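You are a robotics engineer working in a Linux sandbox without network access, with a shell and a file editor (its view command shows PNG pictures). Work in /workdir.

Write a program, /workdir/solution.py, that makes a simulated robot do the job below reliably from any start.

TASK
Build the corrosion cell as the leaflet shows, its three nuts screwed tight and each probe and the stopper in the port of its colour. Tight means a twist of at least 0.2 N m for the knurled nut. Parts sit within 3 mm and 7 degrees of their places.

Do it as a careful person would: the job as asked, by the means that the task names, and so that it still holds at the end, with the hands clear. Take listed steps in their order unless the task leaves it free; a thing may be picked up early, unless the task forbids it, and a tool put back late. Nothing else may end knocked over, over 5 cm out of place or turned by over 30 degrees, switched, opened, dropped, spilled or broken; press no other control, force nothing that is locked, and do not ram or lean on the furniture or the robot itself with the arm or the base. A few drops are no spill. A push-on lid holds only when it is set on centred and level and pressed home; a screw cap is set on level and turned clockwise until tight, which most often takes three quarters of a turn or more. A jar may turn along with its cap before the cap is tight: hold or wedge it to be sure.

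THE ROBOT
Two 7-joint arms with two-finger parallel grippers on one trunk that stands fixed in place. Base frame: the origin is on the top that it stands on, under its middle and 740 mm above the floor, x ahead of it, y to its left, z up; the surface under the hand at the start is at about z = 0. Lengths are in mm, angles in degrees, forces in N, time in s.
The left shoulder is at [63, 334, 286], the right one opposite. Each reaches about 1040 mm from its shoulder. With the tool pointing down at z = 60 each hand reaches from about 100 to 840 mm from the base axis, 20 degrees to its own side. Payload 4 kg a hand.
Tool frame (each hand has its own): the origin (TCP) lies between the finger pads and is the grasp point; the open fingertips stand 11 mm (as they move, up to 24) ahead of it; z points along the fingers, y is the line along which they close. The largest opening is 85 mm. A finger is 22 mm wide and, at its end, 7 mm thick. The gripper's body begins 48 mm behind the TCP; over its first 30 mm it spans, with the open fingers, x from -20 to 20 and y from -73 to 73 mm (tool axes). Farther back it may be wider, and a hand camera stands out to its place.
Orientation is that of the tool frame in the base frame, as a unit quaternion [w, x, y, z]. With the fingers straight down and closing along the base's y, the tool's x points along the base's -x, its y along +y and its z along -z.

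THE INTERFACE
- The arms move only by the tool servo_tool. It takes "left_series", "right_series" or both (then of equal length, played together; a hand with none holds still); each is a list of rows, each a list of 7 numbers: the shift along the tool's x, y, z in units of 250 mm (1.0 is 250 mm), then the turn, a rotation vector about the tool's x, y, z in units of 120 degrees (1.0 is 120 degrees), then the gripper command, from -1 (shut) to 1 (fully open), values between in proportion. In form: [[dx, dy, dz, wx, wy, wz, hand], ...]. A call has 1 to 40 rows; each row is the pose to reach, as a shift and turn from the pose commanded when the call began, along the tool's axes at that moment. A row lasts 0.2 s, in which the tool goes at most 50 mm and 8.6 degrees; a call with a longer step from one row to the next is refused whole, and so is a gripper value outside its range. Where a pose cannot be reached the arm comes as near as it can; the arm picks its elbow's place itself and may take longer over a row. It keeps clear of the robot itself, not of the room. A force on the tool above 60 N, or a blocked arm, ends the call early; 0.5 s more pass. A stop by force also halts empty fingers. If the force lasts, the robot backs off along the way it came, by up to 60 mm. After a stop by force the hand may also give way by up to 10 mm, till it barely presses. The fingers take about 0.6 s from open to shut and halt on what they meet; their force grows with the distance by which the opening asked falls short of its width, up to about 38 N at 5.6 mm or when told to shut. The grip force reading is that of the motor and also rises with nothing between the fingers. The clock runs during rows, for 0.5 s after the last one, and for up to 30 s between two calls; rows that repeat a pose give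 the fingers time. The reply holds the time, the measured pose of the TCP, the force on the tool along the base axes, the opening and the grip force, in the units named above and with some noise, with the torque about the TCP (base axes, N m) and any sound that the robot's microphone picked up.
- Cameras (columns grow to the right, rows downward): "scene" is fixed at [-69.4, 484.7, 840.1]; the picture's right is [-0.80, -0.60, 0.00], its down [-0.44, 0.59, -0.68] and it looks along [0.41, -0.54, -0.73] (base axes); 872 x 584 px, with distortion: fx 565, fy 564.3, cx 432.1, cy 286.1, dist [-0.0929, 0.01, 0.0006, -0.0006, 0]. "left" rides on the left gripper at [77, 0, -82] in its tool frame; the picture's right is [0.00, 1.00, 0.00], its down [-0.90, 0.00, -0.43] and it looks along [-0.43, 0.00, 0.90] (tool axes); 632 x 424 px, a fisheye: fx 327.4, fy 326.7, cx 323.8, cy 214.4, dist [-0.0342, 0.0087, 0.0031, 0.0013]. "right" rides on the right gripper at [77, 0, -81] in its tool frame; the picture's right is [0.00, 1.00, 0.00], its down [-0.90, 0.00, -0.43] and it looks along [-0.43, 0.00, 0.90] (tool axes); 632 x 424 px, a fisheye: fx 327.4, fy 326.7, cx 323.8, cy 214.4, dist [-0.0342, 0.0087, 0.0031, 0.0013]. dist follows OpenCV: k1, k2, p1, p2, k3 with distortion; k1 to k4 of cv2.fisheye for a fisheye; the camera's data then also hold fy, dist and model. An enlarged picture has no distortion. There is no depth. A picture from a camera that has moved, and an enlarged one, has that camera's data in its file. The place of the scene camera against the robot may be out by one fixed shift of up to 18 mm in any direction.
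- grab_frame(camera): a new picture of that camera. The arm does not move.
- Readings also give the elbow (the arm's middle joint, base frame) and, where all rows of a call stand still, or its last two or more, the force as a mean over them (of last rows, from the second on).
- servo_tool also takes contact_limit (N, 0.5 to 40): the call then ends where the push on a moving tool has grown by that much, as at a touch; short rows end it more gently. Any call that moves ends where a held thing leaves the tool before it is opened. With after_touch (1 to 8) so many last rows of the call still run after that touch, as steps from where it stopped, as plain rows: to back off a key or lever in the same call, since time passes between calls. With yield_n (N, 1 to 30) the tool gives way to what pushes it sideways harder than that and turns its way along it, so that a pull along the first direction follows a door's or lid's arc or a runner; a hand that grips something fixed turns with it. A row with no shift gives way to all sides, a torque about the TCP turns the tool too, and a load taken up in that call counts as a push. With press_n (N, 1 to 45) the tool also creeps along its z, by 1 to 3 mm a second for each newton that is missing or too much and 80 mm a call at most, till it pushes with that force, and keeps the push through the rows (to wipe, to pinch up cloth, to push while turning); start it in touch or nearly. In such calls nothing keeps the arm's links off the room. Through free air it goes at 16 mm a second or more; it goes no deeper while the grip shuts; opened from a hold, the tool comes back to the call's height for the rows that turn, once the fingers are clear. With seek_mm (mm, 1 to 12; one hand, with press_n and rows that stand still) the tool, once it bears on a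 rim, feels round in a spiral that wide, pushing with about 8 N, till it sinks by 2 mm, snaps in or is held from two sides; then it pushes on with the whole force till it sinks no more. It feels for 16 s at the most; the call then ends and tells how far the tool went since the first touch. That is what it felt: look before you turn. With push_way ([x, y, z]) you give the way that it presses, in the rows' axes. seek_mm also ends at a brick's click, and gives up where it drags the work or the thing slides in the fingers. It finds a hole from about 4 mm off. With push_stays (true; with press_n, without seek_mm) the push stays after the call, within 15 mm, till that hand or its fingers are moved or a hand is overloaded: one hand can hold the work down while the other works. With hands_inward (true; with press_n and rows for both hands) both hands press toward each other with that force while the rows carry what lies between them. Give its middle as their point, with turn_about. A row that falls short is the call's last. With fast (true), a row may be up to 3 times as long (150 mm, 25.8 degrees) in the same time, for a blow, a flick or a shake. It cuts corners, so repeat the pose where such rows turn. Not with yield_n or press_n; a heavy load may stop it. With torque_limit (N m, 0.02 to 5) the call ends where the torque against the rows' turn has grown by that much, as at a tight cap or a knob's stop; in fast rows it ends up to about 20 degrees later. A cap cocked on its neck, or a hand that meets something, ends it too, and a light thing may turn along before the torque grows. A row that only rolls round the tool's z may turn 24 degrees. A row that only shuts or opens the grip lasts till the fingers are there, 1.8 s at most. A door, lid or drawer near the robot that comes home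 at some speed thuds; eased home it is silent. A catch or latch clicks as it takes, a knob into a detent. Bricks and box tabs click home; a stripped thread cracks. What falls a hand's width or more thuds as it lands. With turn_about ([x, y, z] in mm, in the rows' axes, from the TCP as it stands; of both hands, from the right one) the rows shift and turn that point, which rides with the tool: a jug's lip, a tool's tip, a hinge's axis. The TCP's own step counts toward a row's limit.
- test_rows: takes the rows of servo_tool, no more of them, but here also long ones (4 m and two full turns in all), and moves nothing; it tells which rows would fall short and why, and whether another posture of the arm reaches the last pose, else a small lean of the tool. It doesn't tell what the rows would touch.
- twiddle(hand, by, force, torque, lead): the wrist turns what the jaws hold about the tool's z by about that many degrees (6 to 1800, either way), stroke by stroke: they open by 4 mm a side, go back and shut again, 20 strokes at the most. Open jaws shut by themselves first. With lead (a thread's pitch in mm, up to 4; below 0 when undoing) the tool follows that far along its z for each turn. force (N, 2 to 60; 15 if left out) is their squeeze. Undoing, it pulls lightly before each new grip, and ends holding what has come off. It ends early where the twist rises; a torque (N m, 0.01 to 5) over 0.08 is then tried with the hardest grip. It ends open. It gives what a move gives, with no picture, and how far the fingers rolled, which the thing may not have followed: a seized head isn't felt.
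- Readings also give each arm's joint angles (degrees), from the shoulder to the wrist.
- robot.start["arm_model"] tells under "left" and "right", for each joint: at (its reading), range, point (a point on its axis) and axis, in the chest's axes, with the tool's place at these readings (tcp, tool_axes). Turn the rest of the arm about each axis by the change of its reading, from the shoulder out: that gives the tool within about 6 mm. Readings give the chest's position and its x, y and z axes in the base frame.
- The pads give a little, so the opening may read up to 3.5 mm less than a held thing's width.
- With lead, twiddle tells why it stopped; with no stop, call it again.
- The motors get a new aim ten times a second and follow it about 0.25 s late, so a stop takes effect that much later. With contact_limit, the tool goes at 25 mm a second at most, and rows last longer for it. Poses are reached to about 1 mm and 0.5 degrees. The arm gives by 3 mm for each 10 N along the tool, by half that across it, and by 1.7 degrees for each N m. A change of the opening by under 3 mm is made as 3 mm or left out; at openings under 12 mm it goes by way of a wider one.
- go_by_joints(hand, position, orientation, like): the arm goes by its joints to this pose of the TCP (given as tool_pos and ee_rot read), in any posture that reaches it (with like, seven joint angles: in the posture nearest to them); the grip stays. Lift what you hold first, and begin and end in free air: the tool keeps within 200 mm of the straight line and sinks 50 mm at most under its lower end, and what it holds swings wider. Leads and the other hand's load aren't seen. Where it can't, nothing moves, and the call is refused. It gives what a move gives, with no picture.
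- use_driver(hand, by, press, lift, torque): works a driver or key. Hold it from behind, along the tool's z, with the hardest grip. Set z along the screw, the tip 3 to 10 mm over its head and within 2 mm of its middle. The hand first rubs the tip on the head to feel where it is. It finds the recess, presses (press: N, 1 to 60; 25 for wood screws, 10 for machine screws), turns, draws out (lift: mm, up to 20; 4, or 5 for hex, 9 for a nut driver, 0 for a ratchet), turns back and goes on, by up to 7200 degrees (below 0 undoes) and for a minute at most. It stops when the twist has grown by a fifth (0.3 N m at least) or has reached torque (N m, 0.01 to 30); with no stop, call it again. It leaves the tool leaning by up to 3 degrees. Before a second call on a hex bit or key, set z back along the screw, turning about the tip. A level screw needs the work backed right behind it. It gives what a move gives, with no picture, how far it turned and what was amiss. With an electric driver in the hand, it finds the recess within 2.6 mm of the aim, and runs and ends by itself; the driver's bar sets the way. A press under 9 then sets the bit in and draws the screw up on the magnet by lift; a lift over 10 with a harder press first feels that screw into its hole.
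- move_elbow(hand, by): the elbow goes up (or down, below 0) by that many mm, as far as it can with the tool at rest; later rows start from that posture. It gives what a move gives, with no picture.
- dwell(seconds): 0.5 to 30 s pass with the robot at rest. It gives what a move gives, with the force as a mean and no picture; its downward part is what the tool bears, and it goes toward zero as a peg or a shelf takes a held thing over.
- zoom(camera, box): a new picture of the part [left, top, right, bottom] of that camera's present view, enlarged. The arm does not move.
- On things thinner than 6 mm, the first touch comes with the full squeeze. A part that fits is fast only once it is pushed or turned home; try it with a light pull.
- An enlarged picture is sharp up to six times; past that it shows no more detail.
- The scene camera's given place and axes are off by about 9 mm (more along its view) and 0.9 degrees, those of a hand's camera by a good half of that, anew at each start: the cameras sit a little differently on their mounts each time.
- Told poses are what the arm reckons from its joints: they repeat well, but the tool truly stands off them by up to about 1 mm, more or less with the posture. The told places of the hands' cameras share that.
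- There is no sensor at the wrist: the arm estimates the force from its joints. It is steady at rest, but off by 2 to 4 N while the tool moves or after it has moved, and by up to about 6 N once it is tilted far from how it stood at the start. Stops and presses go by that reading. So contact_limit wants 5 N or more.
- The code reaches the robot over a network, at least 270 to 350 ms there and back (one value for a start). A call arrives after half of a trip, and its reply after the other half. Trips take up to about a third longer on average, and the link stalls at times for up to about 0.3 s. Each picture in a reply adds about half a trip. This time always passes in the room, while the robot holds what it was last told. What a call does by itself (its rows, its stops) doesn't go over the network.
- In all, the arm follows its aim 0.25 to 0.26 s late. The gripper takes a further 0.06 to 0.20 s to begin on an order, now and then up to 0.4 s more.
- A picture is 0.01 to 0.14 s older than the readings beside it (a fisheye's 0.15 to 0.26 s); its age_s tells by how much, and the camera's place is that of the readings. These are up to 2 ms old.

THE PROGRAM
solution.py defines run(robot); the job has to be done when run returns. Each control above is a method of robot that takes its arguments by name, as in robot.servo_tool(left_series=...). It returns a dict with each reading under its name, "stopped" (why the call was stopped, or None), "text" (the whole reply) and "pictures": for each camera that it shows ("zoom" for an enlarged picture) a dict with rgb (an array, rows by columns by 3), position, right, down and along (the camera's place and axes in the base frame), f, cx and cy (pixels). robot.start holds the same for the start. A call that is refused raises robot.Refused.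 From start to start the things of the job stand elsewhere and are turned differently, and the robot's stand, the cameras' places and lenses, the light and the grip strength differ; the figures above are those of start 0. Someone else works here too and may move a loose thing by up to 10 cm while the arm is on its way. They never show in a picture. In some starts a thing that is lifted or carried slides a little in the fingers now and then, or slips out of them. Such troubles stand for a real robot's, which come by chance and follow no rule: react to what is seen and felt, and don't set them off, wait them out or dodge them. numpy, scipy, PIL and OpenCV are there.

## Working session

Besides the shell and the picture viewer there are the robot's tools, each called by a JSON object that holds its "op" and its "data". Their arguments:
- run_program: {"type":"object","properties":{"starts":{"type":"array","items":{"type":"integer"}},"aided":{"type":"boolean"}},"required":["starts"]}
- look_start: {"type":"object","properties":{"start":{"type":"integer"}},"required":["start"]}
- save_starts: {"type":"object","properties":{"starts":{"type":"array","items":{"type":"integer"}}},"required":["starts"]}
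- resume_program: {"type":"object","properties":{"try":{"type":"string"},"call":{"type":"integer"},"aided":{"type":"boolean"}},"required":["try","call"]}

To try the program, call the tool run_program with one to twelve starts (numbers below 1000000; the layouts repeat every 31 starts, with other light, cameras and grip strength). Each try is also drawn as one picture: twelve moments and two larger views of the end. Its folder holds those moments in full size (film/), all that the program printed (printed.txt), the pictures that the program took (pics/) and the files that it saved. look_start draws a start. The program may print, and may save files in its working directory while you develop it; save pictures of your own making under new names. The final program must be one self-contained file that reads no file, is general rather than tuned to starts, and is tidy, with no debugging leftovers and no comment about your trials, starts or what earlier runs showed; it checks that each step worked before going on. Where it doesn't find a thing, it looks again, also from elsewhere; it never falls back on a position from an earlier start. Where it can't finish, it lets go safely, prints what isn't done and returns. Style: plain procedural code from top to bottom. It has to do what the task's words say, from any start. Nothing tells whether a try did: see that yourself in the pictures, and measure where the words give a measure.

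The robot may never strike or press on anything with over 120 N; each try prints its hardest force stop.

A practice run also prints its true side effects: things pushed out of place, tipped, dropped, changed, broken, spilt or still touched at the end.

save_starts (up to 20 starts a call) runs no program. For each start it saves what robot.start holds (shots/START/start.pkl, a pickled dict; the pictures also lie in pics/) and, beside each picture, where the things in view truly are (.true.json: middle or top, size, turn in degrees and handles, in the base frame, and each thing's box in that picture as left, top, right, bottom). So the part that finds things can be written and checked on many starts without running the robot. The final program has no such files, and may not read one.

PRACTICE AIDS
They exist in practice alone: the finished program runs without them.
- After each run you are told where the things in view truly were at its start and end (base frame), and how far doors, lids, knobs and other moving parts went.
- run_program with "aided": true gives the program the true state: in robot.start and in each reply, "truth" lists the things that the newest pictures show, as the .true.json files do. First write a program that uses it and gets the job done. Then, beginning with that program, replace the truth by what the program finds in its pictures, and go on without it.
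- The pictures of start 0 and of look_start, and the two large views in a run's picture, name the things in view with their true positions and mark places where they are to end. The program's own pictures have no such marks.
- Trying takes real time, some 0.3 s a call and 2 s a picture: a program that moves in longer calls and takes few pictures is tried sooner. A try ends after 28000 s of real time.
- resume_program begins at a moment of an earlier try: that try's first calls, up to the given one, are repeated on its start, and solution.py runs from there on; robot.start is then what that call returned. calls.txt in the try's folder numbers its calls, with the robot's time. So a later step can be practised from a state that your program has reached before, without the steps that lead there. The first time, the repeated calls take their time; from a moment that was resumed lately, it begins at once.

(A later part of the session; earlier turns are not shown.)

```bash
cd /workdir && cat src/p3_camera*
```

```text
# ---------------------------------------------------------------- the hand cameras

def mount(view, correction):
    """Sets a view's camera pose from the tool's pose and a correction of the mount (a shift and a turn)."""
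    view.eye = view.p + view.R @ (CAMERA_PLACE + correction[:3])
    view.axes = view.R @ turn(correction[3:6], 1) @ CAMERA_AXES


def make_view(hand, picture, p, width):
    axes = Rotation.from_matrix(np.array([picture["right"], picture["down"], picture["along"]]).T).as_matrix()
    view = SimpleNamespace(hand=hand, picture=picture, p=np.array(p, float), R=axes @ CAMERA_AXES.T, width=width)
    view.rgb = cv2.GaussianBlur(picture["rgb"].astype(np.float32), (0, 0), 0.7)
    mount(view, state.mounts[hand])
    return view


def look(hand):
    ask("dwell", seconds=0.5)
    picture = ask("grab_frame", camera=hand)["pictures"][hand]
    return make_view(hand, picture, tool_pose(hand)[0], opening(hand))


def project(view, points):
    """Pixels of points in the base frame, by the fisheye model."""
    picture, v = view.picture, (points - view.eye) @ view.axes
    r = np.maximum(np.hypot(v[..., 0], v[..., 1]), 1e-9)
    angle = np.arctan2(r, v[..., 2])
    scale = angle * np.polyval([*picture["dist"][::-1], 1.0], angle ** 2) / r
    return v[..., :2] * scale[..., None] * [picture["f"], picture["fy"]] + [picture["cx"] - 0.5, picture["cy"] - 0.5]


def sample(image, pixels):
    """Values of an image at a two-dimensional array of pixels."""
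    return cv2.remap(image, pixels.astype(np.float32), None, cv2.INTER_LINEAR, borderMode=cv2.BORDER_REPLICATE)


def in_frame(view, pixels):
    rows, columns = view.rgb.shape[:2]
    middle = np.array([columns, rows]) / 2
    return (np.abs(pixels - middle) < middle - 4).all(-1) & (np.linalg.norm(pixels - middle, axis=-1) < 1.03 * view.picture["f"])


def solids(thing):
    """The opaque convex pieces of a thing, each as its corners."""
    if thing.kind == "base":
        pieces = [grid([-PLATE_HALF, PLATE_HALF], [-PLATE_HALF, PLATE_HALF], [0, PLATE_TOP])]
        pieces += [STUD_RADIUS * spoke(a) + drum(3.5, PLATE_TOP, STUD_TOP, 6) for a in STUD_BEARINGS]
    elif thing.kind == "holder":
        pieces = [grid(*np.outer(HOLDER_HALF, [-1, 1]), [0, HOLDER_TOP])]
    elif thing.kind == "leaflet":
        ends = [-LEAFLET_HALF, LEAFLET_HALF]
        pieces = [np.vstack([grid(ends, [0], [0]), grid(ends, [LEAFLET_DEPTH], [0, LEAFLET_TOP])])]
    elif thing.kind == "lid":
        pieces = [np.vstack([lid_rim(z, 24) for z in (0, LID_THICKNESS)]), drum(BOSS_RADIUS, LID_THICKNESS, SHAPES["lid"].height, 12)]
    else:
        pieces = [] if thing.kind == "tube" else [drum(SHAPES[thing.kind].radius + 0.5, 0, SHAPES[thing.kind].height, 12)]
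    return [on(thing, piece) for piece in pieces]


def hand_solids(view):
    margin = 1.5 if state.calibrated[view.hand] else 9.0
    return [view.p + grid(*zip(low - margin, high + margin)) @ view.R.T for low, high in hand_boxes(view.width)[:5]]


def robot_solids():
    pieces = [drum(48, 0, 60, 10), grid([-118, 74], [-30, 30], [85, 110]),
              np.vstack([circle(19, 105, 8), circle(19, 800, 8) - [180, 0, 0]])]
    return pieces + [drum(50, 0, 335, 10) + shoulder * [1, 1, 0] for shoulder in SHOULDER.values()]


def hidden(points, eye, pieces):
    """Which points lie behind one of these convex pieces, seen from the eye."""
    result = np.zeros(len(points), bool)
    rays = eye - points
    lengths = np.linalg.norm(rays, axis=1)
    for corners in pieces:
        middle = corners.mean(0)
        off_ray = np.linalg.norm(np.cross(eye - middle, rays), axis=1) / lengths
        near = np.flatnonzero(~result & (off_ray < np.linalg.norm(corners - middle, axis=1).max()))
        if len(near):
            planes = np.unique(ConvexHull(corners).equations.round(6), axis=0)
            rate = rays[near] @ planes[:, :3].T + 1e-12
            crossing = -(points[near] @ planes[:, :3].T + planes[:, 3]) / rate
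            enters = np.maximum(np.where(rate < 0, crossing, -np.inf).max(1), 1.5 / lengths[near])
            result[near] = enters < np.minimum(np.where(rate > 0, crossing, np.inf).min(1), 1.0)
    return result


def known_solids(without):
    return [piece for name, thing in state.things.items() if name != without for piece in solids(thing)]


def visible(view, points, without=None):
    """Which points a view shows, with the hand, the robot and all known things but one in the way."""
    pieces = hand_solids(view) + robot_solids() + known_solids(without)
    return in_frame(view, project(view, points)) & ~hidden(points, view.eye, pieces)


# ---------------------------------------------------------------- fitting a thing's edges to a picture

def ring_edge(radius, z, middle=(0.0, 0.0, 0.0)):
    """Edges are rows of a point and the edge's direction there."""
    count = int(np.clip(3 * radius, 16, 90))
    angles = np.arange(count) * 360.0 / count
    return np.hstack([radius * spoke(angles) + z * UP + middle, spoke(angles + 90)])


def line_edge(a, b, count):
    a, b = np.asarray(a, float), np.asarray(b, float)
    return np.hstack([a + np.outer((np.arange(count) + 0.5) / count, b - a), np.tile((b - a) / np.linalg.norm(b - a), (count, 1))])


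def loop_edge(corners, count):
    return np.vstack([line_edge(a, b, count) for a, b in zip(corners, np.roll(corners, -1, axis=0))])


def facing(edge, eye):
    """The part of an anticlockwise level outline whose wall is turned to the eye."""
    return edge[(np.cross(edge[:, 3:], UP) * (eye - edge[:, :3])).sum(1) > 0]


def flank_edges(radius, low, high, eye):
    """The two lines along which an upright cylinder curves out of sight."""
    distance = math.hypot(eye[0], eye[1])
    if distance < 1.3 * radius:
        return []
    feet = radius * spoke(bearing(eye) + np.array([-1, 1]) * math.degrees(math.acos(radius / distance)))
    return [line_edge(foot + low * UP, foot + high * UP, int(np.clip((high - low) / 3, 3, 14))) for foot in feet]


def drum_edges(radius, low, high, eye):
    """The flanks and the two rims that an upright cylinder shows to an eye."""
    top, foot = ring_edge(radius, high), ring_edge(radius, low)
    return flank_edges(radius, low, high, eye) + [top if eye[2] > high else facing(top, eye), foot if eye[2] < low else facing(foot, eye)]


def round_outline(thing, eye):
    """The edges of a disc, a cap, a nut or a probe. A hub or a rod shows only where it has fallen over."""
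    kind, radius, height = thing.kind, SHAPES[thing.kind].radius, SHAPES[thing.kind].height
    if thing.in_port:
        return drum_edges(radius, height - 9, height, eye)[:-1]
    head = (radius, HUB_HEIGHT if kind == "nut" else 0.0, height)
    edges = drum_edges(*head, eye)
    if kind in ("nut", "probe") and lie_of(thing):
        stem = (HUB_RADIUS, 0.0, HUB_HEIGHT) if kind == "nut" else (ROD_RADIUS, -rod_of(thing.name), 0.0)
        pairs = (np.vstack(edges), stem), (np.vstack(drum_edges(*stem, eye)), head)
        edges = [rows[~hidden(rows[:, :3], eye, [drum(*other, 16)])] for rows, other in pairs]
    if kind in BORES and eye[2] > height:
        edges += [ring_edge(BORES[kind], height)]
    if kind in BORES and eye[2] < -0.7 * math.hypot(eye[0], eye[1]):
        edges += [ring_edge(*ring) for ring in RECESSES[kind]]
    return edges


def outline(thing, eye):
    """The edges that a thing shows to an eye, both in the thing's own frame."""
    square = np.array([[-1, -1, 0], [1, -1, 0], [1, 1, 0], [-1, 1, 0]], float)
    if thing.kind == "base":
        rim = loop_edge(square * PLATE_HALF, 30)
        edges = [rim + [0, 0, PLATE_TOP, 0, 0, 0], facing(rim, eye), ring_edge(RING_RADIUS, RING_TOP)]
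    elif thing.kind == "holder":
        edges = [loop_edge(square * [*HOLDER_HALF, 0] + HOLDER_TOP * UP, 25)]
    elif thing.kind == "leaflet":
        edges = [loop_edge(np.array([[-LEAFLET_HALF, 0, 0], [LEAFLET_HALF, 0, 0], [LEAFLET_HALF, LEAFLET_DEPTH, LEAFLET_TOP],
                                     [-LEAFLET_HALF, LEAFLET_DEPTH, LEAFLET_TOP]]), 40)]
    elif thing.kind == "lid":
        radius = SHAPES["lid"].radius
        half = math.sqrt(radius ** 2 - LID_FLAT ** 2)
        rim = ring_edge(radius, LID_THICKNESS)
        rim = np.vstack([rim[rim[:, 1] > -LID_FLAT], line_edge([-half, -LID_FLAT, LID_THICKNESS], [half, -LID_FLAT, LID_THICKNESS], 18)])
        edges = [rim, ring_edge(PAINT_RADIUS, SHAPES["lid"].height)]
        edges += [ring_edge(PAINT_RADIUS, LID_THICKNESS, PORT_RADIUS * spoke(port)) for _, _, port in PROBES.values() if port]
        edges += [ring_edge(STUD_HOLE, LID_THICKNESS, STUD_RADIUS * spoke(stud)) for stud in STUD_BEARINGS]
        edges = [edge + [0, 0, PAINT_RISE, 0, 0, 0] for edge in edges]
    elif thing.kind == "tube":
        outer, height = SHAPES["tube"].radius, SHAPES["tube"].height
        edges = [ring_edge(radius, z) for radius in (outer, TUBE_BORE) for z in (0, height)] + flank_edges(outer, 0, height, eye)
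    else:
        edges = round_outline(thing, eye)
    return np.vstack(edges)


def edge_profiles(view, points, directions, reach):
    """Across each edge point, the picture's change of colour per pixel, in half-pixel steps out to reach."""
    pixels = project(view, points)
    along = project(view, points + 0.5 * directions) - pixels
    along /= np.maximum(np.linalg.norm(along, axis=1, keepdims=True), 1e-9)
    across = along[:, ::-1] * [1, -1]
    steps = np.arange(-2 * reach - 1, 2 * reach + 2) / 2
    places = pixels[:, None] + steps[:, None] * across[:, None]
    colours = sum(sample(view.rgb, places + k * along[:, None]) for k in (-1.5, 0, 1.5)) / 3
    change = np.linalg.norm(colours[:, 2:] - colours[:, :-2], axis=2)
    return pixels, across, ndimage.gaussian_filter1d(change, 1.0, axis=1)


def sureness(change):
    return change ** 2 / (change ** 2 + 5.0 ** 2)


def find_edges(view, points, directions):
    """The picture's edge next to each edge point: its pixel, its normal and how sure it is."""
    pixels, across, change = edge_profiles(view, points, directions, 3)
    before, here, after = change[:, :-2], change[:, 1:-1], change[:, 2:]
    steps = np.arange(-5, 6) / 2
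    merit = np.where((here > before) & (here >= after), here / (1 + (steps / 1.5) ** 2), 0)
    best = np.arange(len(points)), merit.argmax(1)
    bend = np.minimum(before[best] - 2 * here[best] + after[best], -1e-6)
    offset = steps[best[1]] + np.clip(0.25 * (before[best] - after[best]) / bend, -0.25, 0.25)
    return pixels + offset[:, None] * across, across, sureness(here[best]) * (merit[best] > 0)


def nudged(thing, freedoms, amounts, pivot):
    """A copy of a thing, shifted and turned about the pivot by these amounts of its freedoms."""
    twist = amounts @ np.array([freedom.way for freedom in freedoms])
    R, result = turn(twist[3:], 1), copy_of(thing)
    result.at, result.axes = pivot + R @ (thing.at - pivot) + twist[:3], R @ thing.axes
    return result


def shift(way, search, spread=50.0):
    """A freedom of a fit: how far to search along it, and how far the thing is expected to stray."""
    return SimpleNamespace(way=np.r_[way, 0, 0, 0], search=search, spread=spread)


def swivel(axis, search, spread=50.0):
    return SimpleNamespace(way=np.r_[0, 0, 0, axis], search=search, spread=spread)


def seen_edges(thing, view):
    """The edges of a thing that a view can show, in the thing's frame, and their share of all its edges."""
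    edges = outline(thing, thing.axes.T @ (view.eye - thing.at))
    points = on(thing, edges[:, :3])
    shown = visible(view, points, thing.name)
    if thing.kind in ("base", "lid"):
        shown &= ~hidden(points, view.eye, solids(thing)[1:])
    return edges[shown], shown.mean()


def fit_edges(thing, views, freedoms, pivot=None):
    """Moves a copy of a thing along its freedoms until its edges lie on those in the pictures.

    The copy's support is the share of its visible edges that the pictures bear out; its count tells how many are visible.
    """
    pivot = thing.at if pivot is None else pivot
    seen = [(view, *seen_edges(thing, view)) for view in views]
    seen = [(view, edges) for view, edges, share in seen if share > 0.15]
    amounts, unit = np.zeros(len(freedoms)), np.eye(len(freedoms))
    if not seen:
        return SimpleNamespace(**{**vars(thing), "support": 0.0, "count": 0})

    def pixels_at(trial):
        moved = nudged(thing, freedoms, trial, pivot)
        return np.vstack([project(view, on(moved, edges[:, :3])) for view, edges in seen])

    def slopes_at(trial, across):
        return np.stack([((pixels_at(trial + 0.1 * e) - pixels_at(trial)) * across).sum(1) * 10 for e in unit], 1)

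    def gather(function, trial, *extra):
        moved = nudged(thing, freedoms, trial, pivot)
        found = [function(view, on(moved, edges[:, :3]), edges[:, 3:] @ moved.axes.T, *extra) for view, edges in seen]
        return [np.concatenate(column) for column in zip(*found)]

    search, spread = np.array([[freedom.search, freedom.spread] for freedom in freedoms], float).T
    slopes = slopes_at(amounts, gather(edge_profiles, amounts, 1)[1])
    reach = int(min((np.abs(slopes) @ search).max(), 60)) + 2
    change = gather(edge_profiles, amounts, reach)[2]
    merit = np.sqrt(np.maximum(change - ndimage.uniform_filter1d(change, 21, axis=1), 0).clip(0, 25))
    counts = np.clip(np.ceil(search * np.abs(slopes).max(0)), 0, (12, 12, 12, 8, 4, 2, 2)[np.count_nonzero(search)]).astype(int)
    merit = ndimage.gaussian_filter1d(merit, max(0.5, (search * np.abs(slopes).max(0) / np.maximum(counts, 1)).max()), axis=1)
    trials = np.stack(np.meshgrid(*[np.arange(-n, n + 1) * s / max(n, 1) for s, n in zip(search, counts)]), -1).reshape(-1, len(freedoms))
    columns = np.rint(2 * (trials @ slopes.T + reach)).astype(int).clip(0, 4 * reach)
    scores = merit[np.arange(len(merit)), columns].mean(1)
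    amounts = trials[np.argmax(scores * np.exp(-0.02 * ((trials / spread) ** 2).sum(1)))]
    for _ in range(4):
        found, across, sure = gather(find_edges, amounts)
        for _ in range(2):
            miss, slopes = ((found - pixels_at(amounts)) * across).sum(1), slopes_at(amounts, across)
            weights = sure / (1 + (miss / 0.6) ** 2) * 40 / len(miss)
            normal = slopes.T @ (weights[:, None] * slopes) + np.diag(spread ** -2)
            amounts = amounts + np.linalg.solve(normal, slopes.T @ (weights * miss) - amounts / spread ** 2)
    result = nudged(thing, freedoms, amounts, pivot)
    result.support, result.count = float((sure * (np.abs(miss) < 1.0)).mean()), len(miss)
    return result


def sliding(thing, search, search_turn=4.0):
    """The freedoms of a thing on a level surface."""
    keyed = thing.kind in ("lid", *FIXTURES) or lie_of(thing) == 90
    return [shift([1, 0, 0], search), shift([0, 1, 0], search)] + [swivel(UP, search_turn, search_turn + 1)] * keyed


def fit_mount(hand, views):
    """Finds how the camera truly sits on a hand, from its views of the base, and tells whether they agree."""
    base = state.things["base"]
    freedoms, spread = sliding(base, 0), np.array([6, 6, 6, 0.6, 0.6, 0.6])
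    fits = [fit_edges(fit_edges(base, [view], sliding(base, 20) + [shift(UP, 0, 8)]), [view],
                      sliding(base, 3, 1) + [shift(UP, 6, 8)]) for view in views]
    pairs = [(view, fit) for view, fit in zip(views, fits) if fit.support > 0.4]
    if len(pairs) < 4:
        return False
    x = np.r_[state.mounts[hand], 0, 0, 0]
    for _ in range(3):
        matches = []
        for view, fit in pairs:
            edges = seen_edges(fit, view)[0]
            matches.append((view, edges[:, :3], *find_edges(view, on(fit, edges[:, :3]), edges[:, 3:] @ fit.axes.T)))

        def misses(trial):
            moved, rows = nudged(base, freedoms, trial[6:], base.at), [trial[:6] / spread]
            for view, points, found, across, sure in matches:
                mount(view, trial[:6])
                rows.append(sure * ((found - project(view, on(moved, points))) * across).sum(1))
            return np.concatenate(rows)

        x = least_squares(misses, least_squares(misses, x, loss="soft_l1").x, loss="cauchy", f_scale=0.6).x
        miss = np.median(np.abs(misses(x)))
        pairs = [(view, nudged(base, freedoms, x[6:], base.at)) for view, _ in pairs]
    if miss > 0.6:
        return False
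    state.mounts[hand], state.calibrated[hand], state.things["base"] = x[:6], True, pairs[0][1]
    note("mount", hand, miss, len(pairs), x)
    return True
```

```bash
cd /workdir && cat src/p4_find*
```

```text
# ---------------------------------------------------------------- finding things by their colours

def tones(view):
    """The picture as log brightness and two log colour ratios, each against the table's."""
    if not hasattr(view, "tones"):
        rgb = cv2.GaussianBlur(view.rgb, (0, 0), 0.8) + 1
        raw = np.log(np.dstack([rgb.mean(2), rgb[..., 0] / rgb[..., 1], rgb[..., 2] / rgb[..., 1]]))
        places = grid(np.arange(60, 480, 12), np.arange(-380, 440, 12), [0])
        places = places[visible(view, places)]
        if len(places) > 150 or view.hand not in state.table_tone:
            state.table_tone[view.hand] = np.median(sample(raw, project(view, places)[None])[0], axis=0)
        view.tones = raw - state.table_tone[view.hand]
    return view.tones


def likeness(view, colour):
    """How well each pixel matches a colour, from 0 to 1. The mirror disc has no colour of its own, only an edge."""
    tone = tones(view)
    if colour == "edge":
        slope = np.hypot(*np.gradient(tone[..., 0]))
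        return slope ** 2 / (slope ** 2 + 0.02 ** 2)
    middle, spread = np.array(COLOURS[colour], np.float32)
    return np.exp(-0.5 * (((tone - middle) / spread) ** 2).sum(2))


def band(inner, outer, z):
    return np.vstack([circle(radius, z, int(3 * radius) + 6) for radius in np.linspace(inner, outer, 4)])


def paint_of(thing):
    return PROBES[thing.name][0] if thing.kind == "probe" else PAINTS[thing.kind]


def template(thing):
    """Where a thing shows a colour (weight above 0) and where it does not: a list of colour, level points, weight."""
    kind = thing.kind
    side = np.linspace(-1, 1, 30)
    plate, rim = grid(side, side, [0]), np.vstack([grid(side, [-1, 1], [0]), grid([-1, 1], side, [0])])
    if kind == "base":
        word = grid(np.arange(-24, 25, 2), [-76, -74, -72], [PLATE_TOP])
        return [("plate", 80 * plate + PLATE_TOP * UP, 0.7), ("plate", 96 * rim + PLATE_TOP * UP, -0.7),
                ("plate", word, -0.15), ("brass", circle(23, RING_TOP, 60), 0.5)]
    if kind == "holder":
        top = np.array([*HOLDER_HALF, 0])
        return [("grey", 0.9 * top * plate + HOLDER_TOP * UP, 0.6), ("grey", (top + 25) * rim + HOLDER_TOP * UP, -0.6),
                ("edge", top * rim + HOLDER_TOP * UP, 0.8), ("edge", (top - 9) * rim + HOLDER_TOP * UP, -0.8)]
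    if kind == "leaflet":
        slope, across = np.array([0, LEAFLET_DEPTH / LEAFLET_TOP, 1]), grid(np.arange(-200, 201, 5), [0], [0])
        beside = grid([-240, -230, -220, 220, 230, 240], [0], [0])
        layers = [("cream", across - [0, 15, 0], -0.3), ("cream", across + (LEAFLET_TOP + 20) * slope, -0.2)]
        for z in (10, LEAFLET_TOP / 2, LEAFLET_TOP - 10):
            layers += [("cream", across + z * slope, 0.4), ("cream", beside + z * slope, -0.2)]
        return layers
    if kind == "lid":
        ports = [(paint, PORT_RADIUS * spoke(port) + band(7, 11, LID_THICKNESS), 0.1) for paint, _, port in PROBES.values() if port]
        return ports + [("white", band(52, 64, LID_THICKNESS), 0.6), ("white", band(92, 100, LID_THICKNESS), -0.6)]
    shape, colour = SHAPES[kind], paint_of(thing)
    if lie_of(thing) == 90:
        inner, outer = min(shape.radius, shape.height / 2), math.hypot(shape.radius, shape.height / 2)
        return [(colour, band(1, 0.8 * inner, shape.radius), 1.0), (colour, band(outer + 6, outer + 13, shape.radius), -1.0)]
    if kind == "tube":
        return [(colour, band(48, 56, 40), 1.2), (colour, band(85, 100, 40), -0.6), (colour, band(2, 20, 40), -0.6)]
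    if kind == "disc":
        return [(colour, circle(shape.radius, shape.height, 60), 1.3), (colour, band(2, 13, shape.height), -1.0),
                (colour, band(30, 38, shape.height), -0.5)]
    return [(colour, band(BORES.get(kind, 2) + 2, shape.radius - 2, shape.height), 1.0),
            (colour, band(shape.radius + 9, shape.radius + 16, shape.height), -1.0)]


def colour_map(views, colour, z):
    """A plan of the level z: how well each cell matches the colour in the views that show it."""
    cells = grid(MAP_X, MAP_Y, [z]).reshape(len(MAP_X), len(MAP_Y), 3)
    total, weight = np.zeros((2, len(MAP_X), len(MAP_Y)), np.float32)
    for view in views:
        coarse = cells[1::3, 1::3].reshape(-1, 3)
        shown = visible(view, coarse) * (400 / np.linalg.norm(coarse - view.eye, axis=1)) ** 3
        shown = cv2.resize(shown.reshape(cells[1::3, 1::3].shape[:2]), total.shape[::-1])
        total += shown * sample(likeness(view, colour), project(view, cells))
        weight += shown
    return total / (weight + 0.1)


def candidates(name, views, level=0.0, lie=0):
    """The free places at a level at which the views, laid over each other, look most like that thing."""
    thing = laid(name, level * UP, lie)
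    layers, maps = template(thing), {}
    for colour, points, _ in layers:
        if (colour, points[0, 2]) not in maps:
            maps[colour, points[0, 2]] = colour_map(views, colour, level + points[0, 2])
    yaws = {"base": np.arange(0, 360, 6), "lid": np.arange(0, 360, 10), "holder": np.arange(0, 180, 5),
            "leaflet": np.arange(-160, -19, 4)}.get(thing.kind, [0])
    scores = np.zeros((len(yaws), len(MAP_X), len(MAP_Y)), np.float32)
    for score, yaw in zip(scores, yaws):
        for colour, points, weight in layers:
            cells = np.rint((points @ turn(UP, yaw).T)[:, :2] / MAP_STEP).astype(int)
            reach = np.abs(cells).max()
            kernel = np.zeros((2 * reach + 1, 2 * reach + 1), np.float32)
            np.add.at(kernel, tuple((cells + reach).T), weight / len(points))
            score += cv2.filter2D(maps[colour, points[0, 2]], -1, kernel, borderType=cv2.BORDER_CONSTANT)
    places, found = grid(MAP_X, MAP_Y, [level]), []
    best = scores.max(0).ravel() * is_free(places)
    while len(found) < 4 and best.max() > max(0.15, 0.55 * found[0].score if found else 0):
        i = best.argmax()
        found.append(new_thing(name, places[i], yaws[scores.reshape(len(yaws), -1)[:, i].argmax()]))
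        found[-1].score = float(best[i])
        best[np.linalg.norm(places - places[i], axis=1) < (1.8 * SHAPES[thing.kind].radius if thing.kind in SHAPES else 100)] = 0
    return found


def is_free(places):
    """Which places have the table or a known thing under them, and no known thing on them."""
    pieces, sky = known_solids(None), 1e6 * UP
    return ~hidden(places + 8 * UP, sky, pieces) & ((places[:, 2] < 3) | hidden(places - 4 * UP, sky, pieces))


def best_views(thing, views):
    worth = [seen_edges(thing, view)[1] / np.linalg.norm(view.eye - thing.at) for view in views]
    return [views[i] for i in np.argsort(worth)[::-1][:3]]


def locate(name, views):
    """Looks for a thing where it stands before the work, and notes it where the views bear it out best."""
    fits = []
    for spot in candidates(name, views, HOLDER_TOP if name in PROBES else 0.0):
        nearest = best_views(spot, views)
        fit = fit_edges(fit_edges(spot, nearest, sliding(spot, 10, 5)), nearest, sliding(spot, 2, 1))
        note("candidate", name, fit.at, yaw_of(fit), fit.score, fit.support)
        if fit.support > LEAST_SUPPORT[fit.kind] and is_free(fit.at[None])[0]:
            fits.append(fit)
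    if fits:
        state.things[name] = max(fits, key=lambda fit: fit.score * fit.support)


def has_its_colour(thing, view):
    shape, colour = SHAPES[thing.kind], paint_of(thing)
    points = on(thing, circle(max(0.7 * shape.radius, shape.wall), 0.75 * shape.height, 24))
    return colour == "edge" or sample(likeness(view, colour), project(view, points)[None]).mean() > 0.1


def adopt(fit):
    """Notes a fit as the thing's place, if the pictures bear it out."""
    note("fit", fit.name, fit.at, fit.at - state.things[fit.name].at, yaw_of(fit), tilt_of(fit), fit.support)
    if fit.support < LEAST_SUPPORT[fit.kind]:
        return False
    state.things[fit.name].at, state.things[fit.name].axes = fit.at, fit.axes
    return True


def sight(name, view, either_way_up=False):
    """Measures anew where a resting thing is; tells whether it is still there."""
    thing = state.things[name]
    freedoms = sliding(thing, 8, 2) + [shift(UP, 0, 1.0)] * (thing.kind in ("base", "lid"))
    fit = fit_edges(thing, [view], freedoms)
    if either_way_up and thing.kind in RECESSES and lie_of(thing) != 90:
        other = fit_edges(upended(thing), [view], freedoms)
        fit = other if other.support > fit.support + 0.1 else fit
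    return (thing.kind != "probe" or has_its_colour(fit, view)) and adopt(fit)


def move_cell(before):
    """Takes all that is in the cell along with the one part whose place has just been measured anew."""
    after = state.things[before.name]
    swivelled = after.axes @ before.axes.T
    for part in [state.things[name] for name in state.cell if name != before.name]:
        part.at, part.axes = after.at + swivelled @ (part.at - before.at), swivelled @ part.axes


def sight_cell(view):
    """Measures anew where the cell is, by its lid or else by its base."""
    before = copy_of(state.things["lid" if "lid" in state.cell else "base"])
    seen = sight(before.name, view)
    move_cell(before)
    return seen


def sight_height(name, view, play=0.3):
    """Measures anew how high a thing is that can only move up and down: on a stud, in a port or between the fingers."""
    thing = state.things[name]
    return adopt(fit_edges(thing, [view], [shift(UP, 12, 5.0), shift([1, 0, 0], play, play), shift([0, 1, 0], play, play)]))


def sight_held(name, view):
    """Measures anew how a thing sits between the fingers. The lid's weight can also swing it."""
    if name != "lid":
        return sight_height(name, view)
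    ahead, across = spoke(heading_of(view.R)), view.R[:, 1]
    freedoms = [shift(UP, 12, 8), shift(ahead, 0, 2), shift(across, 0, 1), swivel(across, 8, 4), swivel(ahead, 0, 2), swivel(UP, 8, 4)]
    return adopt(fit_edges(state.things[name], [view], freedoms, pivot=view.p + 20 * view.R[:, 2]))


# ---------------------------------------------------------------- surveying the table

def sweep(radius, twist=0.0):
    """Views of the whole table from high up, three from each hand."""
    views = []
    for hand in HANDS:
        for outward in (-55, -5, 40):
            if travel(hand, *around(hand, outward, radius, 420, twist, lean=-14)):
                note("survey", hand, outward)
                views.append(look(hand))
    return views


def views_over(hand, at, stations, most=math.inf):
    """Views of a place from stations over it, each a height, a twist of the hand and a shift along the tool's x and y."""
    views, rows = [], obstacles()
    for z, twist, x, y in stations:
        R = tool_axes(bearing(at - SHOULDER[hand]) + twist)
        p, R = within_reach(hand, level_with(at + R @ [x, y, 0], z), R)
        if len(views) < most and clearance(p, R, 85, UP, rows) > 15 and (swing if views and z > 214 else travel)(hand, p, R):
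            note("cal", hand, z, twist)
            views.append(look(hand))
    return views


def calibrate(views):
    """Finds the base roughly, and then on it how both cameras sit. Adds the views taken for that."""
    stations = [(330, -90, 0, -70), (330, 0, -70, 0), (330, 90, 40, 70), (215, 120, 0, 30),
                (215, 60, -60, -30), (215, 0, 20, -30), (215, -60, -60, 30), (215, -120, 0, 0)]
    for base in candidates("base", views)[:2]:
        state.things["base"] = base
        for hand in HANDS[::-1]:
            if not state.calibrated[hand]:
                close = views_over(hand, base.at, stations)
                if not fit_mount(hand, close):
                    break
                views += close
        del state.things["base"]
    for view in views:
        mount(view, state.mounts[view.hand])
    return all(state.calibrated.values())


def locate_all(names, views):
    """Looks for those of these things that are not known; tells whether all are known then."""
    for name in names:
        if name not in state.things:
            locate(name, views)
    return all(name in state.things for name in names)


def survey():
    """Finds the whole kit, looking again from elsewhere for what is missing."""
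    names = [*FIXTURES, "lid", "cap", "tube", *NUTS, "disc", *PROBES]
    views = [make_view(hand, state.robot.start["pictures"][hand], tool_pose(hand)[0], opening(hand)) for hand in HANDS]
    for hand in HANDS:
        p, R = state.aim[hand]
        move(hand, level_with(p, max(p[2], 400)), step=40)
    for radius, twist in SWEEPS:
        views += sweep(radius, twist)
        if (all(state.calibrated.values()) or calibrate(views)) and locate_all(names, views):
            feet = [rows[rows[:, 2] < 25] for rows in [robot_body(), *map(body, state.things.values())]]
            state.table = ConvexHull(np.vstack(feet)[:, :2]).equations
            return
    raise Unfinished("not found: " + ", ".join(name for name in names if name not in state.things))


# ---------------------------------------------------------------- finding what was moved or has fallen

def tumbling(thing):
    """The freedoms of a thing that may rest on anything."""
    tips = [swivel(UP, 0, 5), swivel(thing.axes[:, 1], 12, 15)] if lie_of(thing) == 90 else [swivel(axis, 10, 10) for axis in np.eye(3)[:2]]
    return [shift([1, 0, 0], 0, 5), shift([0, 1, 0], 0, 5), shift(UP, 10, 10), *tips] + [swivel(UP, 0, 5)] * (thing.kind == "lid")


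def guesses(spot):
    """The ways in which a thing can rest at a spot: flat, lying, or with one side up on something."""
    lies = SHAPES[spot.kind].lies
    flat = [laid(spot.name, spot.at, lie, yaw=yaw_of(spot)) for lie in lies if lie != 90]
    lying = [laid(spot.name, spot.at, 90, toward) for toward in range(0, 360, 15) if 90 in lies]
    propped = [laid(spot.name, spot.at, abs(lie - 10), toward, yaw_of(spot)) for lie in lies if lie != 90 for toward in range(0, 360, 45)]
    return flat + lying + propped


def fit_fallen(guessed, views):
    """Of these ways for a thing to rest, the one that the views bear out best. A flat one is the likelier."""

    def evidence(fit):
        return (fit.support + 0.08 * (fit.axes[2, 2] ** 2 > 0.99999) - LEAST_SUPPORT[fit.kind]) * fit.count

    views, level = best_views(guessed[0], views), underside(guessed[0])
    fits = sorted([fit_edges(guess, views, sliding(guess, 10, 8), middle_of(guess)) for guess in guessed], key=evidence)[::-1]
    loose = [fit_edges(fit, views, tumbling(fit), middle_of(fit)) for fit in fits[:4] if len(fits) > 1]
    best = max(fits + [fit for fit in loose if underside(fit) > level - 1.5], key=evidence)
    note("candidate", best.name, guessed[0].at, "best", middle_of(best), tilt_of(best), best.support, best.count)
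    return best


def close_views(thing):
    """Views of a thing from close by and from three sides."""
    shape, at, views = SHAPES[thing.kind], middle_of(thing), []
    height = max(170, at[2] + 100 + shape.radius)
    for hand in sorted(HANDS, key=lambda hand: abs(apart(at, SHOULDER[hand]) - 420)):
        if len(views) < 3:
            set_opening(hand, 85)
            views += views_over(hand, at, [(height, twist, x, 0) for x in (20, 90) for twist in (0, 110, -110, 55, -55)], 3 - len(views))
    return views


def is_genuine(fit, views):
    """Whether a fit has its thing's colour, and is not some known thing. The disc's empty seat looks much like the disc."""
    middle = middle_of(fit)
    if fit.name == "disc" and apart(middle, state.things["base"].at) < 12 and middle[2] < PLATE_TOP + 5:
        return False
    others = [thing for thing in state.things.values() if thing.kind in ("nut", "probe")]
    return all(np.linalg.norm(middle - middle_of(other)) > 15 for other in others) and has_its_colour(fit, best_views(fit, views)[0])


def search(lost, views, tried):
    """Looks for a thing where it was and on all that it can have fallen on; then at the likeliest new spots from close by."""
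    levels = [0.0, PLATE_TOP, HOLDER_TOP] + [lid.at[2] + LID_THICKNESS for lid in state.things.values() if lid.kind == "lid"]
    spots = [spot for level in levels for lie in SHAPES[lost.kind].lies[:2] for spot in candidates(lost.name, views, level, lie)]
    options = [(0.6, [lost])]
    for spot in sorted(spots, key=lambda spot: -spot.score):
        if len(options) < 7 and all(np.linalg.norm(spot.at - guessed[0].at) > 8 for _, guessed in options[1:]):
            options.append((spot.score, guesses(spot)))
    rough = [(fit_fallen(guessed, views), score, guessed) for score, guessed in options if tuple(guessed[0].at) not in tried]
    for fit, _, guessed in sorted(rough, key=lambda option: -option[1] * option[0].support ** 2)[:2]:
        views += close_views(fit)
        fit = fit_fallen(guessed, views)
        tried[tuple(guessed[0].at)] = fit.support * is_genuine(fit, views), fit
        if tried[tuple(guessed[0].at)][0] > LEAST_SUPPORT[fit.kind] + 0.15:
            break
    return max(tried.values(), key=lambda pair: pair[0])


def find_again(name, hand):
    """Looks for a thing that may not be where it was: first from over that place, then all over the table."""
    note("find_again", name)
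    rise(hand)
    set_opening(hand, 85)
    lost, moved, tried, support = state.things.pop(name), [], {}, 0.0
    views = views_over(hand, lost.at, [(330, twist, x, y) for twist, x, y in ((0, -60, 0), (70, -30, 90), (-70, -30, -90))])
    if name == "base":
        moved = [name]
    elif name in PROBES and views and apart(lost.at, state.things["holder"].at) < HOLDER_HALF[0] and not sight("holder", views[0]):
        moved = ["holder"] + [other for other in PROBES if other not in (name, *state.cell)]
        state.things = {other: thing for other, thing in state.things.items() if other not in moved}
    for more in (None, *SWEEPS):
        views += sweep(*more) if more else []
        if locate_all(moved, views):
            if name in moved:
                return
            support, fit = search(lost, views, tried)
            if support > LEAST_SUPPORT[lost.kind] + 0.15:
                break
    if support <= LEAST_SUPPORT[lost.kind]:
        raise Unfinished(f"the {name} is nowhere to be seen")
    state.things[name] = fit
    note("found", name, fit.at, fit.axes[:, 2], fit.support)
```

```bash
cd /workdir && cat src/p5_task*
```

```text
# ---------------------------------------------------------------- taking, carrying and setting down

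def seat_of(name):
    """Where a part belongs, going by the newest sight of the base or the lid."""
    base, lid, kind = state.things["base"], state.things["lid"], state.things[name].kind
    if kind == "probe":
        port = PROBES[name][2]
        at = on(lid, SHAPES["lid"].height * UP if port is None else PORT_RADIUS * spoke(port) + LID_THICKNESS * UP)
    elif kind == "nut":
        at = on(lid, STUD_RADIUS * spoke(state.studs[name]) + (SEAT_HEIGHT[kind] - SEAT_HEIGHT["lid"]) * UP)
    else:
        at = on(base, SEAT_HEIGHT[kind] * UP)
    return as_goal(new_thing(name, at, yaw_of(base)), seat=True)


def is_seated(name):
    thing, seat = state.things[name], seat_of(name)
    aligned = tilt_of(thing) < 4 and (name != "lid" or abs(wrap(yaw_of(thing) - yaw_of(seat))) < 3)
    return aligned and np.linalg.norm(thing.at - seat.at) < 2.5


def holds(plan):
    return -3.6 < opening(plan.hand) - plan.width < 2.5 and state.now[plan.hand + "_grasp_force"] > 10


def hold_on(thing, hand):
    """A thing's place and axes in the tool's frame."""
    p, R = tool_pose(hand)
    return SimpleNamespace(at=R.T @ (thing.at - p), axes=R.T @ thing.axes)


def square_up(hold, kind, grip):
    """Corrects a hold for the pads having centred the thing and set its axis along their faces."""
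    axis, pinch = hold.axes[:, 2], (fingertip(grip.width) - 8) * UP
    R = turn(np.cross(axis, axis * [1, 0, 1]), math.degrees(1))
    hold.at, hold.axes = pinch + R @ (hold.at - pinch), R @ hold.axes
    hold.at[1] = -grip.side * SHAPES[kind].wall


def follow(name, hand):
    """Notes a held thing where the tool now has it."""
    thing, (p, R) = state.things[name], tool_pose(hand)
    thing.at, thing.axes = p + R @ state.hold.at, R @ state.hold.axes


def let_go(hand, way):
    set_opening(hand, opening(hand) + 13)
    p, R = state.aim[hand]
    play(hand, steps((p, R), (p + 25 * way, R), 8) + steps((p + 25 * way, R), (p + 110 * way, R), 30))


def take(name, plan):
    """Looks at a thing from above and from close by, grips it and lifts it. Tells whether it did."""
    thing, hand = state.things[name], plan.hand
    planned = copy_of(thing)
    p, R = grip_pose(thing, plan.take, plan)
    way = way_in(thing.kind, R)
    set_opening(hand, plan.width + 20)
    if not travel(hand, p + HOVER * way, R) or not reaches(hand, p, R):
        return False
    for stand_off in (45, 0):
        note("take", name, stand_off)
        seen = sight(name, look(hand), either_way_up=True)
        as_planned = seen and apart(thing.at, planned.at) < 6 and np.linalg.norm(rotvec(thing.axes @ planned.axes.T)) < 10
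        aim = grip_pose(thing, plan.take, plan)[0] + stand_off * way
        if not as_planned or move(hand, aim, R, contact_limit=12)["stopped"]:
            move(hand, p + HOVER * way, R, step=15)
            if not seen:
                find_again(name, hand)
            return False
    set_opening(hand, 0)
    if not holds(plan):
        set_opening(hand, max(opening(hand), plan.width) + 13)
        move(hand, p + HOVER * way, R, step=15)
        return False
    note("gripped", name)
    state.hold, thing.in_port = hold_on(thing, hand), False
    if not plan.endwise:
        square_up(state.hold, thing.kind, plan)
    move(hand, aim + 110 * way, R, step=15)
    return True


def pose_for(plan):
    """The tool's pose that has the held thing level at the plan's goal."""
    R = tool_axes(plan.leave, plan.lean + plan.tip)
    R = righting(R @ state.hold.axes[:, 2]) @ R
    if plan.goal.seat and plan.goal.kind == "lid":
        R = turn(UP, yaw_of(plan.goal) - bearing(R @ state.hold.axes[:, 0])) @ R
    return plan.goal.at - R @ state.hold.at, R


def plan_route(name, plan, over_goal, leaving, arriving, twist):
    """How a held thing passes all others on its way to a pose over its goal: best low, and over the bare table.

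    The hand climbs to a first pose with the axes leaving, goes from start to end, and comes down from a last pose with
    the axes arriving. It twists either early, from first to start, or late, from end to last.
    """
    hand, shape, here = plan.hand, SHAPES[state.things[name].kind], state.aim[plan.hand]
    load = state.hold.at + drum(shape.radius, -rod_of(name), shape.height, 16) @ state.hold.axes.T
    boxes, rows = np.vstack([hand_boxes(plan.width), [[load.min(0), load.max(0)]]]), obstacles([name])
    bystanders, lowest, best = obstacles([name, *state.cell]), max(here[0][2], over_goal[0][2]), None
    for z in np.arange(lowest, max(lowest, 370) + 1, 15):
        first, last = within_reach(hand, level_with(here[0], z), leaving), within_reach(hand, level_with(over_goal[0], z), arriving)
        climbs = [steps(low, high, 40) for low, high in ((here, first), (over_goal, last))]
        for early, bow in itertools.product({twist, 0.0}, (0, -70, 70, -140, 140)):
            starts = [(first[0], turn(UP, angle) @ leaving) for angle in np.linspace(0, early, 8)]
            ends = [(last[0], turn(UP, angle) @ arriving) for angle in np.linspace(early - twist, 0, 8)]
            poses = route(hand, starts[-1], ends[0], bow)
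            passed = starts + poses + ends + [pose for climb in climbs for pose in climb[len(climb) // 2:]]
            lack = max(0.0, 18 - min(room(boxes, *pose, rows) for pose in passed))
            cost = lack + z / 50 + abs(bow) / 100 + 0.5 * (early != twist) + 0.4 * overflown(poses, bystanders)
            if cost < cost_of(best):
                best = SimpleNamespace(first=first, start=starts[-1], end=ends[0], last=last, early=early, bow=bow, cost=cost)
        if best.cost < z / 50 + 0.3:
            break
    note("carry", name, best.cost, best.first[0][2], best.bow, best.early, twist)
    return best


def carry(name, plan):
    """Takes a held thing to a place over its goal. Tells whether it got there."""
    hand, kind = plan.hand, state.things[name].kind
    (p0, R0), (p, R) = state.aim[hand], pose_for(plan)
    p = p + max(plan.goal.entry + 50, 110 - plan.goal.at[2]) * way_in(kind, R)
    leaving, arriving = [tool_axes(heading_of(axes)) if plan.tip else axes for axes in (R0, R)]
    twist = twist_of(hand, p, arriving) - twist_of(hand, p0, leaving)
    twist = twist if (plan.tip or not plan.lean) and abs(twist) > 40 else 0.0
    way = plan_route(name, plan, (p, R), leaving, arriving, twist)
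    going = (way.first[0][2] < p0[2] + 2 and not plan.tip) or not move(hand, *way.first, step=25)["stopped"]
    if going and way.early:
        going = swing(hand, *way.start) and holds(plan)
    going = going and not play(hand, route(hand, state.aim[hand], way.end, way.bow))["stopped"]
    if going and way.early != twist:
        going = swing(hand, *way.last) and holds(plan)
    return going and not move(hand, p, R, step=25)["stopped"] and np.linalg.norm(tool_pose(hand)[0] - p) < 10


def sight_load(name, plan):
    """Measures anew how a thing sits in the grip and where its seat is. Tells whether both are still there."""
    hand, kind = plan.hand, state.things[name].kind
    view = look(hand)
    follow(name, hand)
    if not holds(plan):
        return False
    if sight_held(name, view):
        state.hold = hold_on(state.things[name], hand)
    if plan.goal.seat and kind != "lid" and apart(state.things[name].at, plan.goal.at) < 20:
        if not sight_cell(view) and "lid" not in state.cell:
            return False
        plan.goal = seat_of(name)
    return True


def has_caught(name, plan):
    """Whether a thing that was lowered has stopped short of its goal."""
    thing = state.things[name]
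    follow(name, plan.hand)
    note("touch", name, thing.at - plan.goal.at)
    if thing.at[2] > plan.goal.at[2] + 2:
        sight_load(name, plan)
    return holds(plan) and thing.at[2] > plan.goal.at[2] + 2


def set_down(name, plan):
    """Lowers a held thing to its goal by sight and then by touch; where it catches, feels round and tries to the side."""
    thing, hand, entry = state.things[name], plan.hand, plan.goal.entry
    note("over", name)
    if not sight_load(name, plan):
        return False
    for nudge in NUDGES:
        p, R = pose_for(plan)
        move(hand, p + (entry + 10) * UP, R, step=6, contact_limit=12)
        note("enter", name, nudge)
        if not sight_load(name, plan):
            return False
        p, R = pose_for(plan)
        p = p + turn(UP, heading_of(R)) @ [*nudge, 0]
        above = (p + (entry + 8) * UP, R)
        poses = steps(state.aim[hand], above, 3) + [above] + steps(above, (p - 3 * UP, R), 3)
        play(hand, poses + poses[-1:], contact_limit=8)
        caught = has_caught(name, plan)
        if caught and plan.goal.seat and thing.kind != "probe":
            play(hand, [state.aim[hand]] * 2, press_n=8, seek_mm=3, push_way=(R.T @ -UP).tolist())
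            caught = has_caught(name, plan)
        if not caught:
            return holds(plan)
        move(hand, state.aim[hand][0] + (plan.goal.at[2] + entry + 10 - thing.at[2]) * UP, step=6)
    return False


def deliver(name, plan):
    """Carries a held thing to the plan's goal and leaves it there. Tells whether it did; if not, it may still be held."""
    thing, hand = state.things[name], plan.hand
    note("lifted", name)
    arrived = sight_load(name, plan) and carry(name, plan) and set_down(name, plan)
    if holds(plan) and not arrived:
        return False
    follow(name, hand)
    if apart(thing.at, plan.goal.at) < 6:
        thing.at[2], thing.axes = plan.goal.at[2], righting(thing.axes[:, 2]) @ thing.axes
        thing.in_port = plan.goal.seat and name in PROBES
    if arrived:
        let_go(hand, way_in(thing.kind, state.aim[hand][1]))
    note("after", name)
    if not (arrived and sight_left(name, look(hand))):
        find_again(name, hand)
    return arrived


def sight_left(name, view):
    """Checks on a thing that the hand has just left, and on the cell that it may stand in."""
    thing = state.things[name]
    if name != "lid" and apart(thing.at, state.things["base"].at) < PLATE_HALF:
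        sight_cell(view)
    return sight_height(name, view) if thing.in_port else sight(name, view)


def study_base(hand, heading):
    """Looks at the base from close above, and for it if it is not there."""
    p, R = grip_pose(seat_of("lid"), heading, new_grip("lid"))
    set_opening(hand, 85)
    note("study", "base")
    if travel(hand, p + 90 * UP, R) and not sight_cell(look(hand)):
        before, parts = state.things["base"], {name: state.things.pop(name) for name in state.cell[1:]}
        find_again("base", hand)
        state.things.update(parts)
        move_cell(before)


def put_back(name, plan, origin):
    """Returns a held thing that did not go in to where it was taken from."""
    deliver(name, SimpleNamespace(**{**vars(plan), "leave": plan.take, "tip": 0.0, "goal": as_goal(origin)}))
    if holds(plan):
        raise Unfinished(f"the {name} goes neither to its seat nor back")
    if "lid" not in state.cell:
        study_base(plan.hand, plan.leave)


def fit_part(name):
    """Brings a part to its seat, by way of the table where no one grip does it, and tries again after a mishap."""
    shunned = []
    for _ in range(16):
        plan = plan_move(name, seat_of(name), shunned)
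        if not plan:
            raise Unfinished(f"no grip reaches the {name}")
        note("plan", name, plan)
        if name == "lid" and plan.goal.seat:
            study_base(plan.hand, plan.leave)  # The lid will hide it.
            plan.goal = seat_of(name)
        origin = copy_of(state.things[name])
        if take(name, plan):
            if deliver(name, plan) and is_seated(name):
                state.cell.append(name)
                return
            if holds(plan):
                put_back(name, plan, origin)
        shunned = shunned + [plan] if apart(origin.at, state.things[name].at) < 6 else []
    raise Unfinished(f"the {name} does not go to its seat")


# ---------------------------------------------------------------- the nuts

def stroke(hand, back, forth=0.0, sink=0.0):
    """Opens, rolls back, shuts on the nut and turns it clockwise."""
    p, R = state.aim[hand]
    loose = (SHAPES["nut"].width + 10) / 42.5 - 1
    out = np.linspace(0, back, math.ceil(back / 22.5) + 1).tolist() + [back]
    home = np.linspace(0, 1, math.ceil(forth / 22.5) + 1).tolist() + [1.0]
    rows = [[0, 0, 0, 0, 0, -angle / 120, loose] for angle in out]
    rows += [[0, 0, share * sink / 250, 0, 0, (share * forth - back) / 120, -1] for share in home]
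    reply = ask("servo_tool", **{hand + "_series": rows})
    state.grip[hand] = -1.0
    track(hand, p + sink * R[:, 2], R @ turn(UP, forth - back), sure=not reply["stopped"])


def resists(hand):
    """Takes a new grip on the nut and turns slowly. Tells whether the twist rises to what is asked for."""
    stroke(hand, 60)
    p, R = state.aim[hand]
    return bool(play(hand, [(p, R @ turn(UP, angle)) for angle in np.arange(2.5, 61, 2.5)], torque_limit=TIGHT)["stopped"])


def turn_nut(name, stance, degrees):
    """Turns a nut on its stud, stroke by stroke, and measures its height afterward. Tells whether it is tight."""
    nut, hand = state.things[name], stance.hand
    p, R = grip_pose(nut, stance.heading, stance)
    set_opening(hand, SHAPES["nut"].width + 13)
    if not travel(hand, p + 60 * UP, R):
        raise Unfinished(f"the {hand} arm finds no way to the {name}")
    note("stand", name)
    view = look(hand)
    sight_cell(view)
    if not sight(name, view) or move(hand, *grip_pose(nut, stance.heading, stance), contact_limit=12)["stopped"]:
        raise Unfinished(f"the fingers do not get round the {name}")
    count = max(1, round((degrees - 60) / (2 * stance.sweep)))
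    sink = min(PITCH * degrees / 360, max(0.0, thread_left(name)))
    for k in range(count):
        stroke(hand, stance.sweep * (2 if k else 1), 2 * stance.sweep, sink / count)
        if not holds(stance):
            raise Unfinished(f"the {name} is no longer between the fingers")
    tight = resists(hand)
    set_opening(hand, SHAPES["nut"].width + 13)
    move(hand, state.aim[hand][0] + 60 * UP, step=15)
    nut.at = nut.at - sink * UP
    note("turned", name, tight)
    view = look(hand)
    sight_cell(view)
    sight_height(name, view)
    note("gains", name, tight, thread_left(name))
    return tight and thread_left(name) < 3


def thread_left(name):
    """How far a nut stands above the lid."""
    return state.things[name].at[2] - state.things["lid"].at[2] - LID_THICKNESS


def handiest_nut(stud):
    """Of the nuts that are not on a stud yet, the one that is easiest to bring to this one."""
    options = []
    for name in [name for name in NUTS if name not in state.studs]:
        state.studs[name] = stud
        plan = plan_move(name, seat_of(name), ())
        del state.studs[name]
        options.append((cost_of(plan) + 30 * bool(plan and not plan.goal.seat), name))
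    return min(options)[1]


def fit_nuts():
    """Runs all three nuts down to just short of the lid, so that it is not pulled askew, then tightens them in turn.

    The pads slip on a nut only at more than the twist asked for, so the strokes cannot overdo it.
    """
    stances = {}
    for stud in STUD_BEARINGS:
        name = handiest_nut(stud)
        state.studs[name] = stud
        fit_part(name)
        stances[name] = plan_stance(name)
        turn_nut(name, stances[name], 360 * (THREAD / PITCH - 0.5))
    for degrees in (600, 420):
        for name in state.studs:
            turn_nut(name, stances[name], degrees)
    loose = list(state.studs)
    for degrees in (240, 600, 600, 600):
        loose = [name for name in loose if not turn_nut(name, stances[name], degrees)]
    if loose:
        print(f"Turned home, but not felt to be tight: {', '.join(loose)}.")


# ---------------------------------------------------------------- the job

def begin(robot):
    state.robot, state.now = robot, robot.start
    state.aim = {hand: tool_pose(hand) for hand in HANDS}
    state.trust, state.grip = dict.fromkeys(HANDS, 1), dict.fromkeys(HANDS, 1.0)
    state.parked, state.calibrated = dict.fromkeys(HANDS, False), dict.fromkeys(HANDS, False)
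    state.mounts = {hand: np.zeros(6) for hand in HANDS}
    state.things, state.cell, state.studs, state.table_tone = {}, ["base"], {}, {}


def clear_hands():
    """Sets down by touch whatever a hand still holds, and takes both hands away."""
    for hand in HANDS:
        if state.grip[hand] == -1 and opening(hand) > 1.5:
            move(hand, level_with(state.aim[hand][0], 20), step=5, contact_limit=8)
            let_go(hand, UP)
    for hand in HANDS:
        park(hand)


def run(robot):
    begin(robot)
    to_do = ["disc", "cap", "tube", "lid", "nuts", *PROBES]
    try:
        survey()
        while to_do:
            if to_do[0] == "nuts":
                fit_nuts()
            else:
                fit_part(to_do[0])
            del to_do[0]
    except (Unfinished, robot.Refused) as trouble:
        print(f"Stopped: {trouble}. Not done: {', '.join(to_do)}.")
    clear_hands()
```

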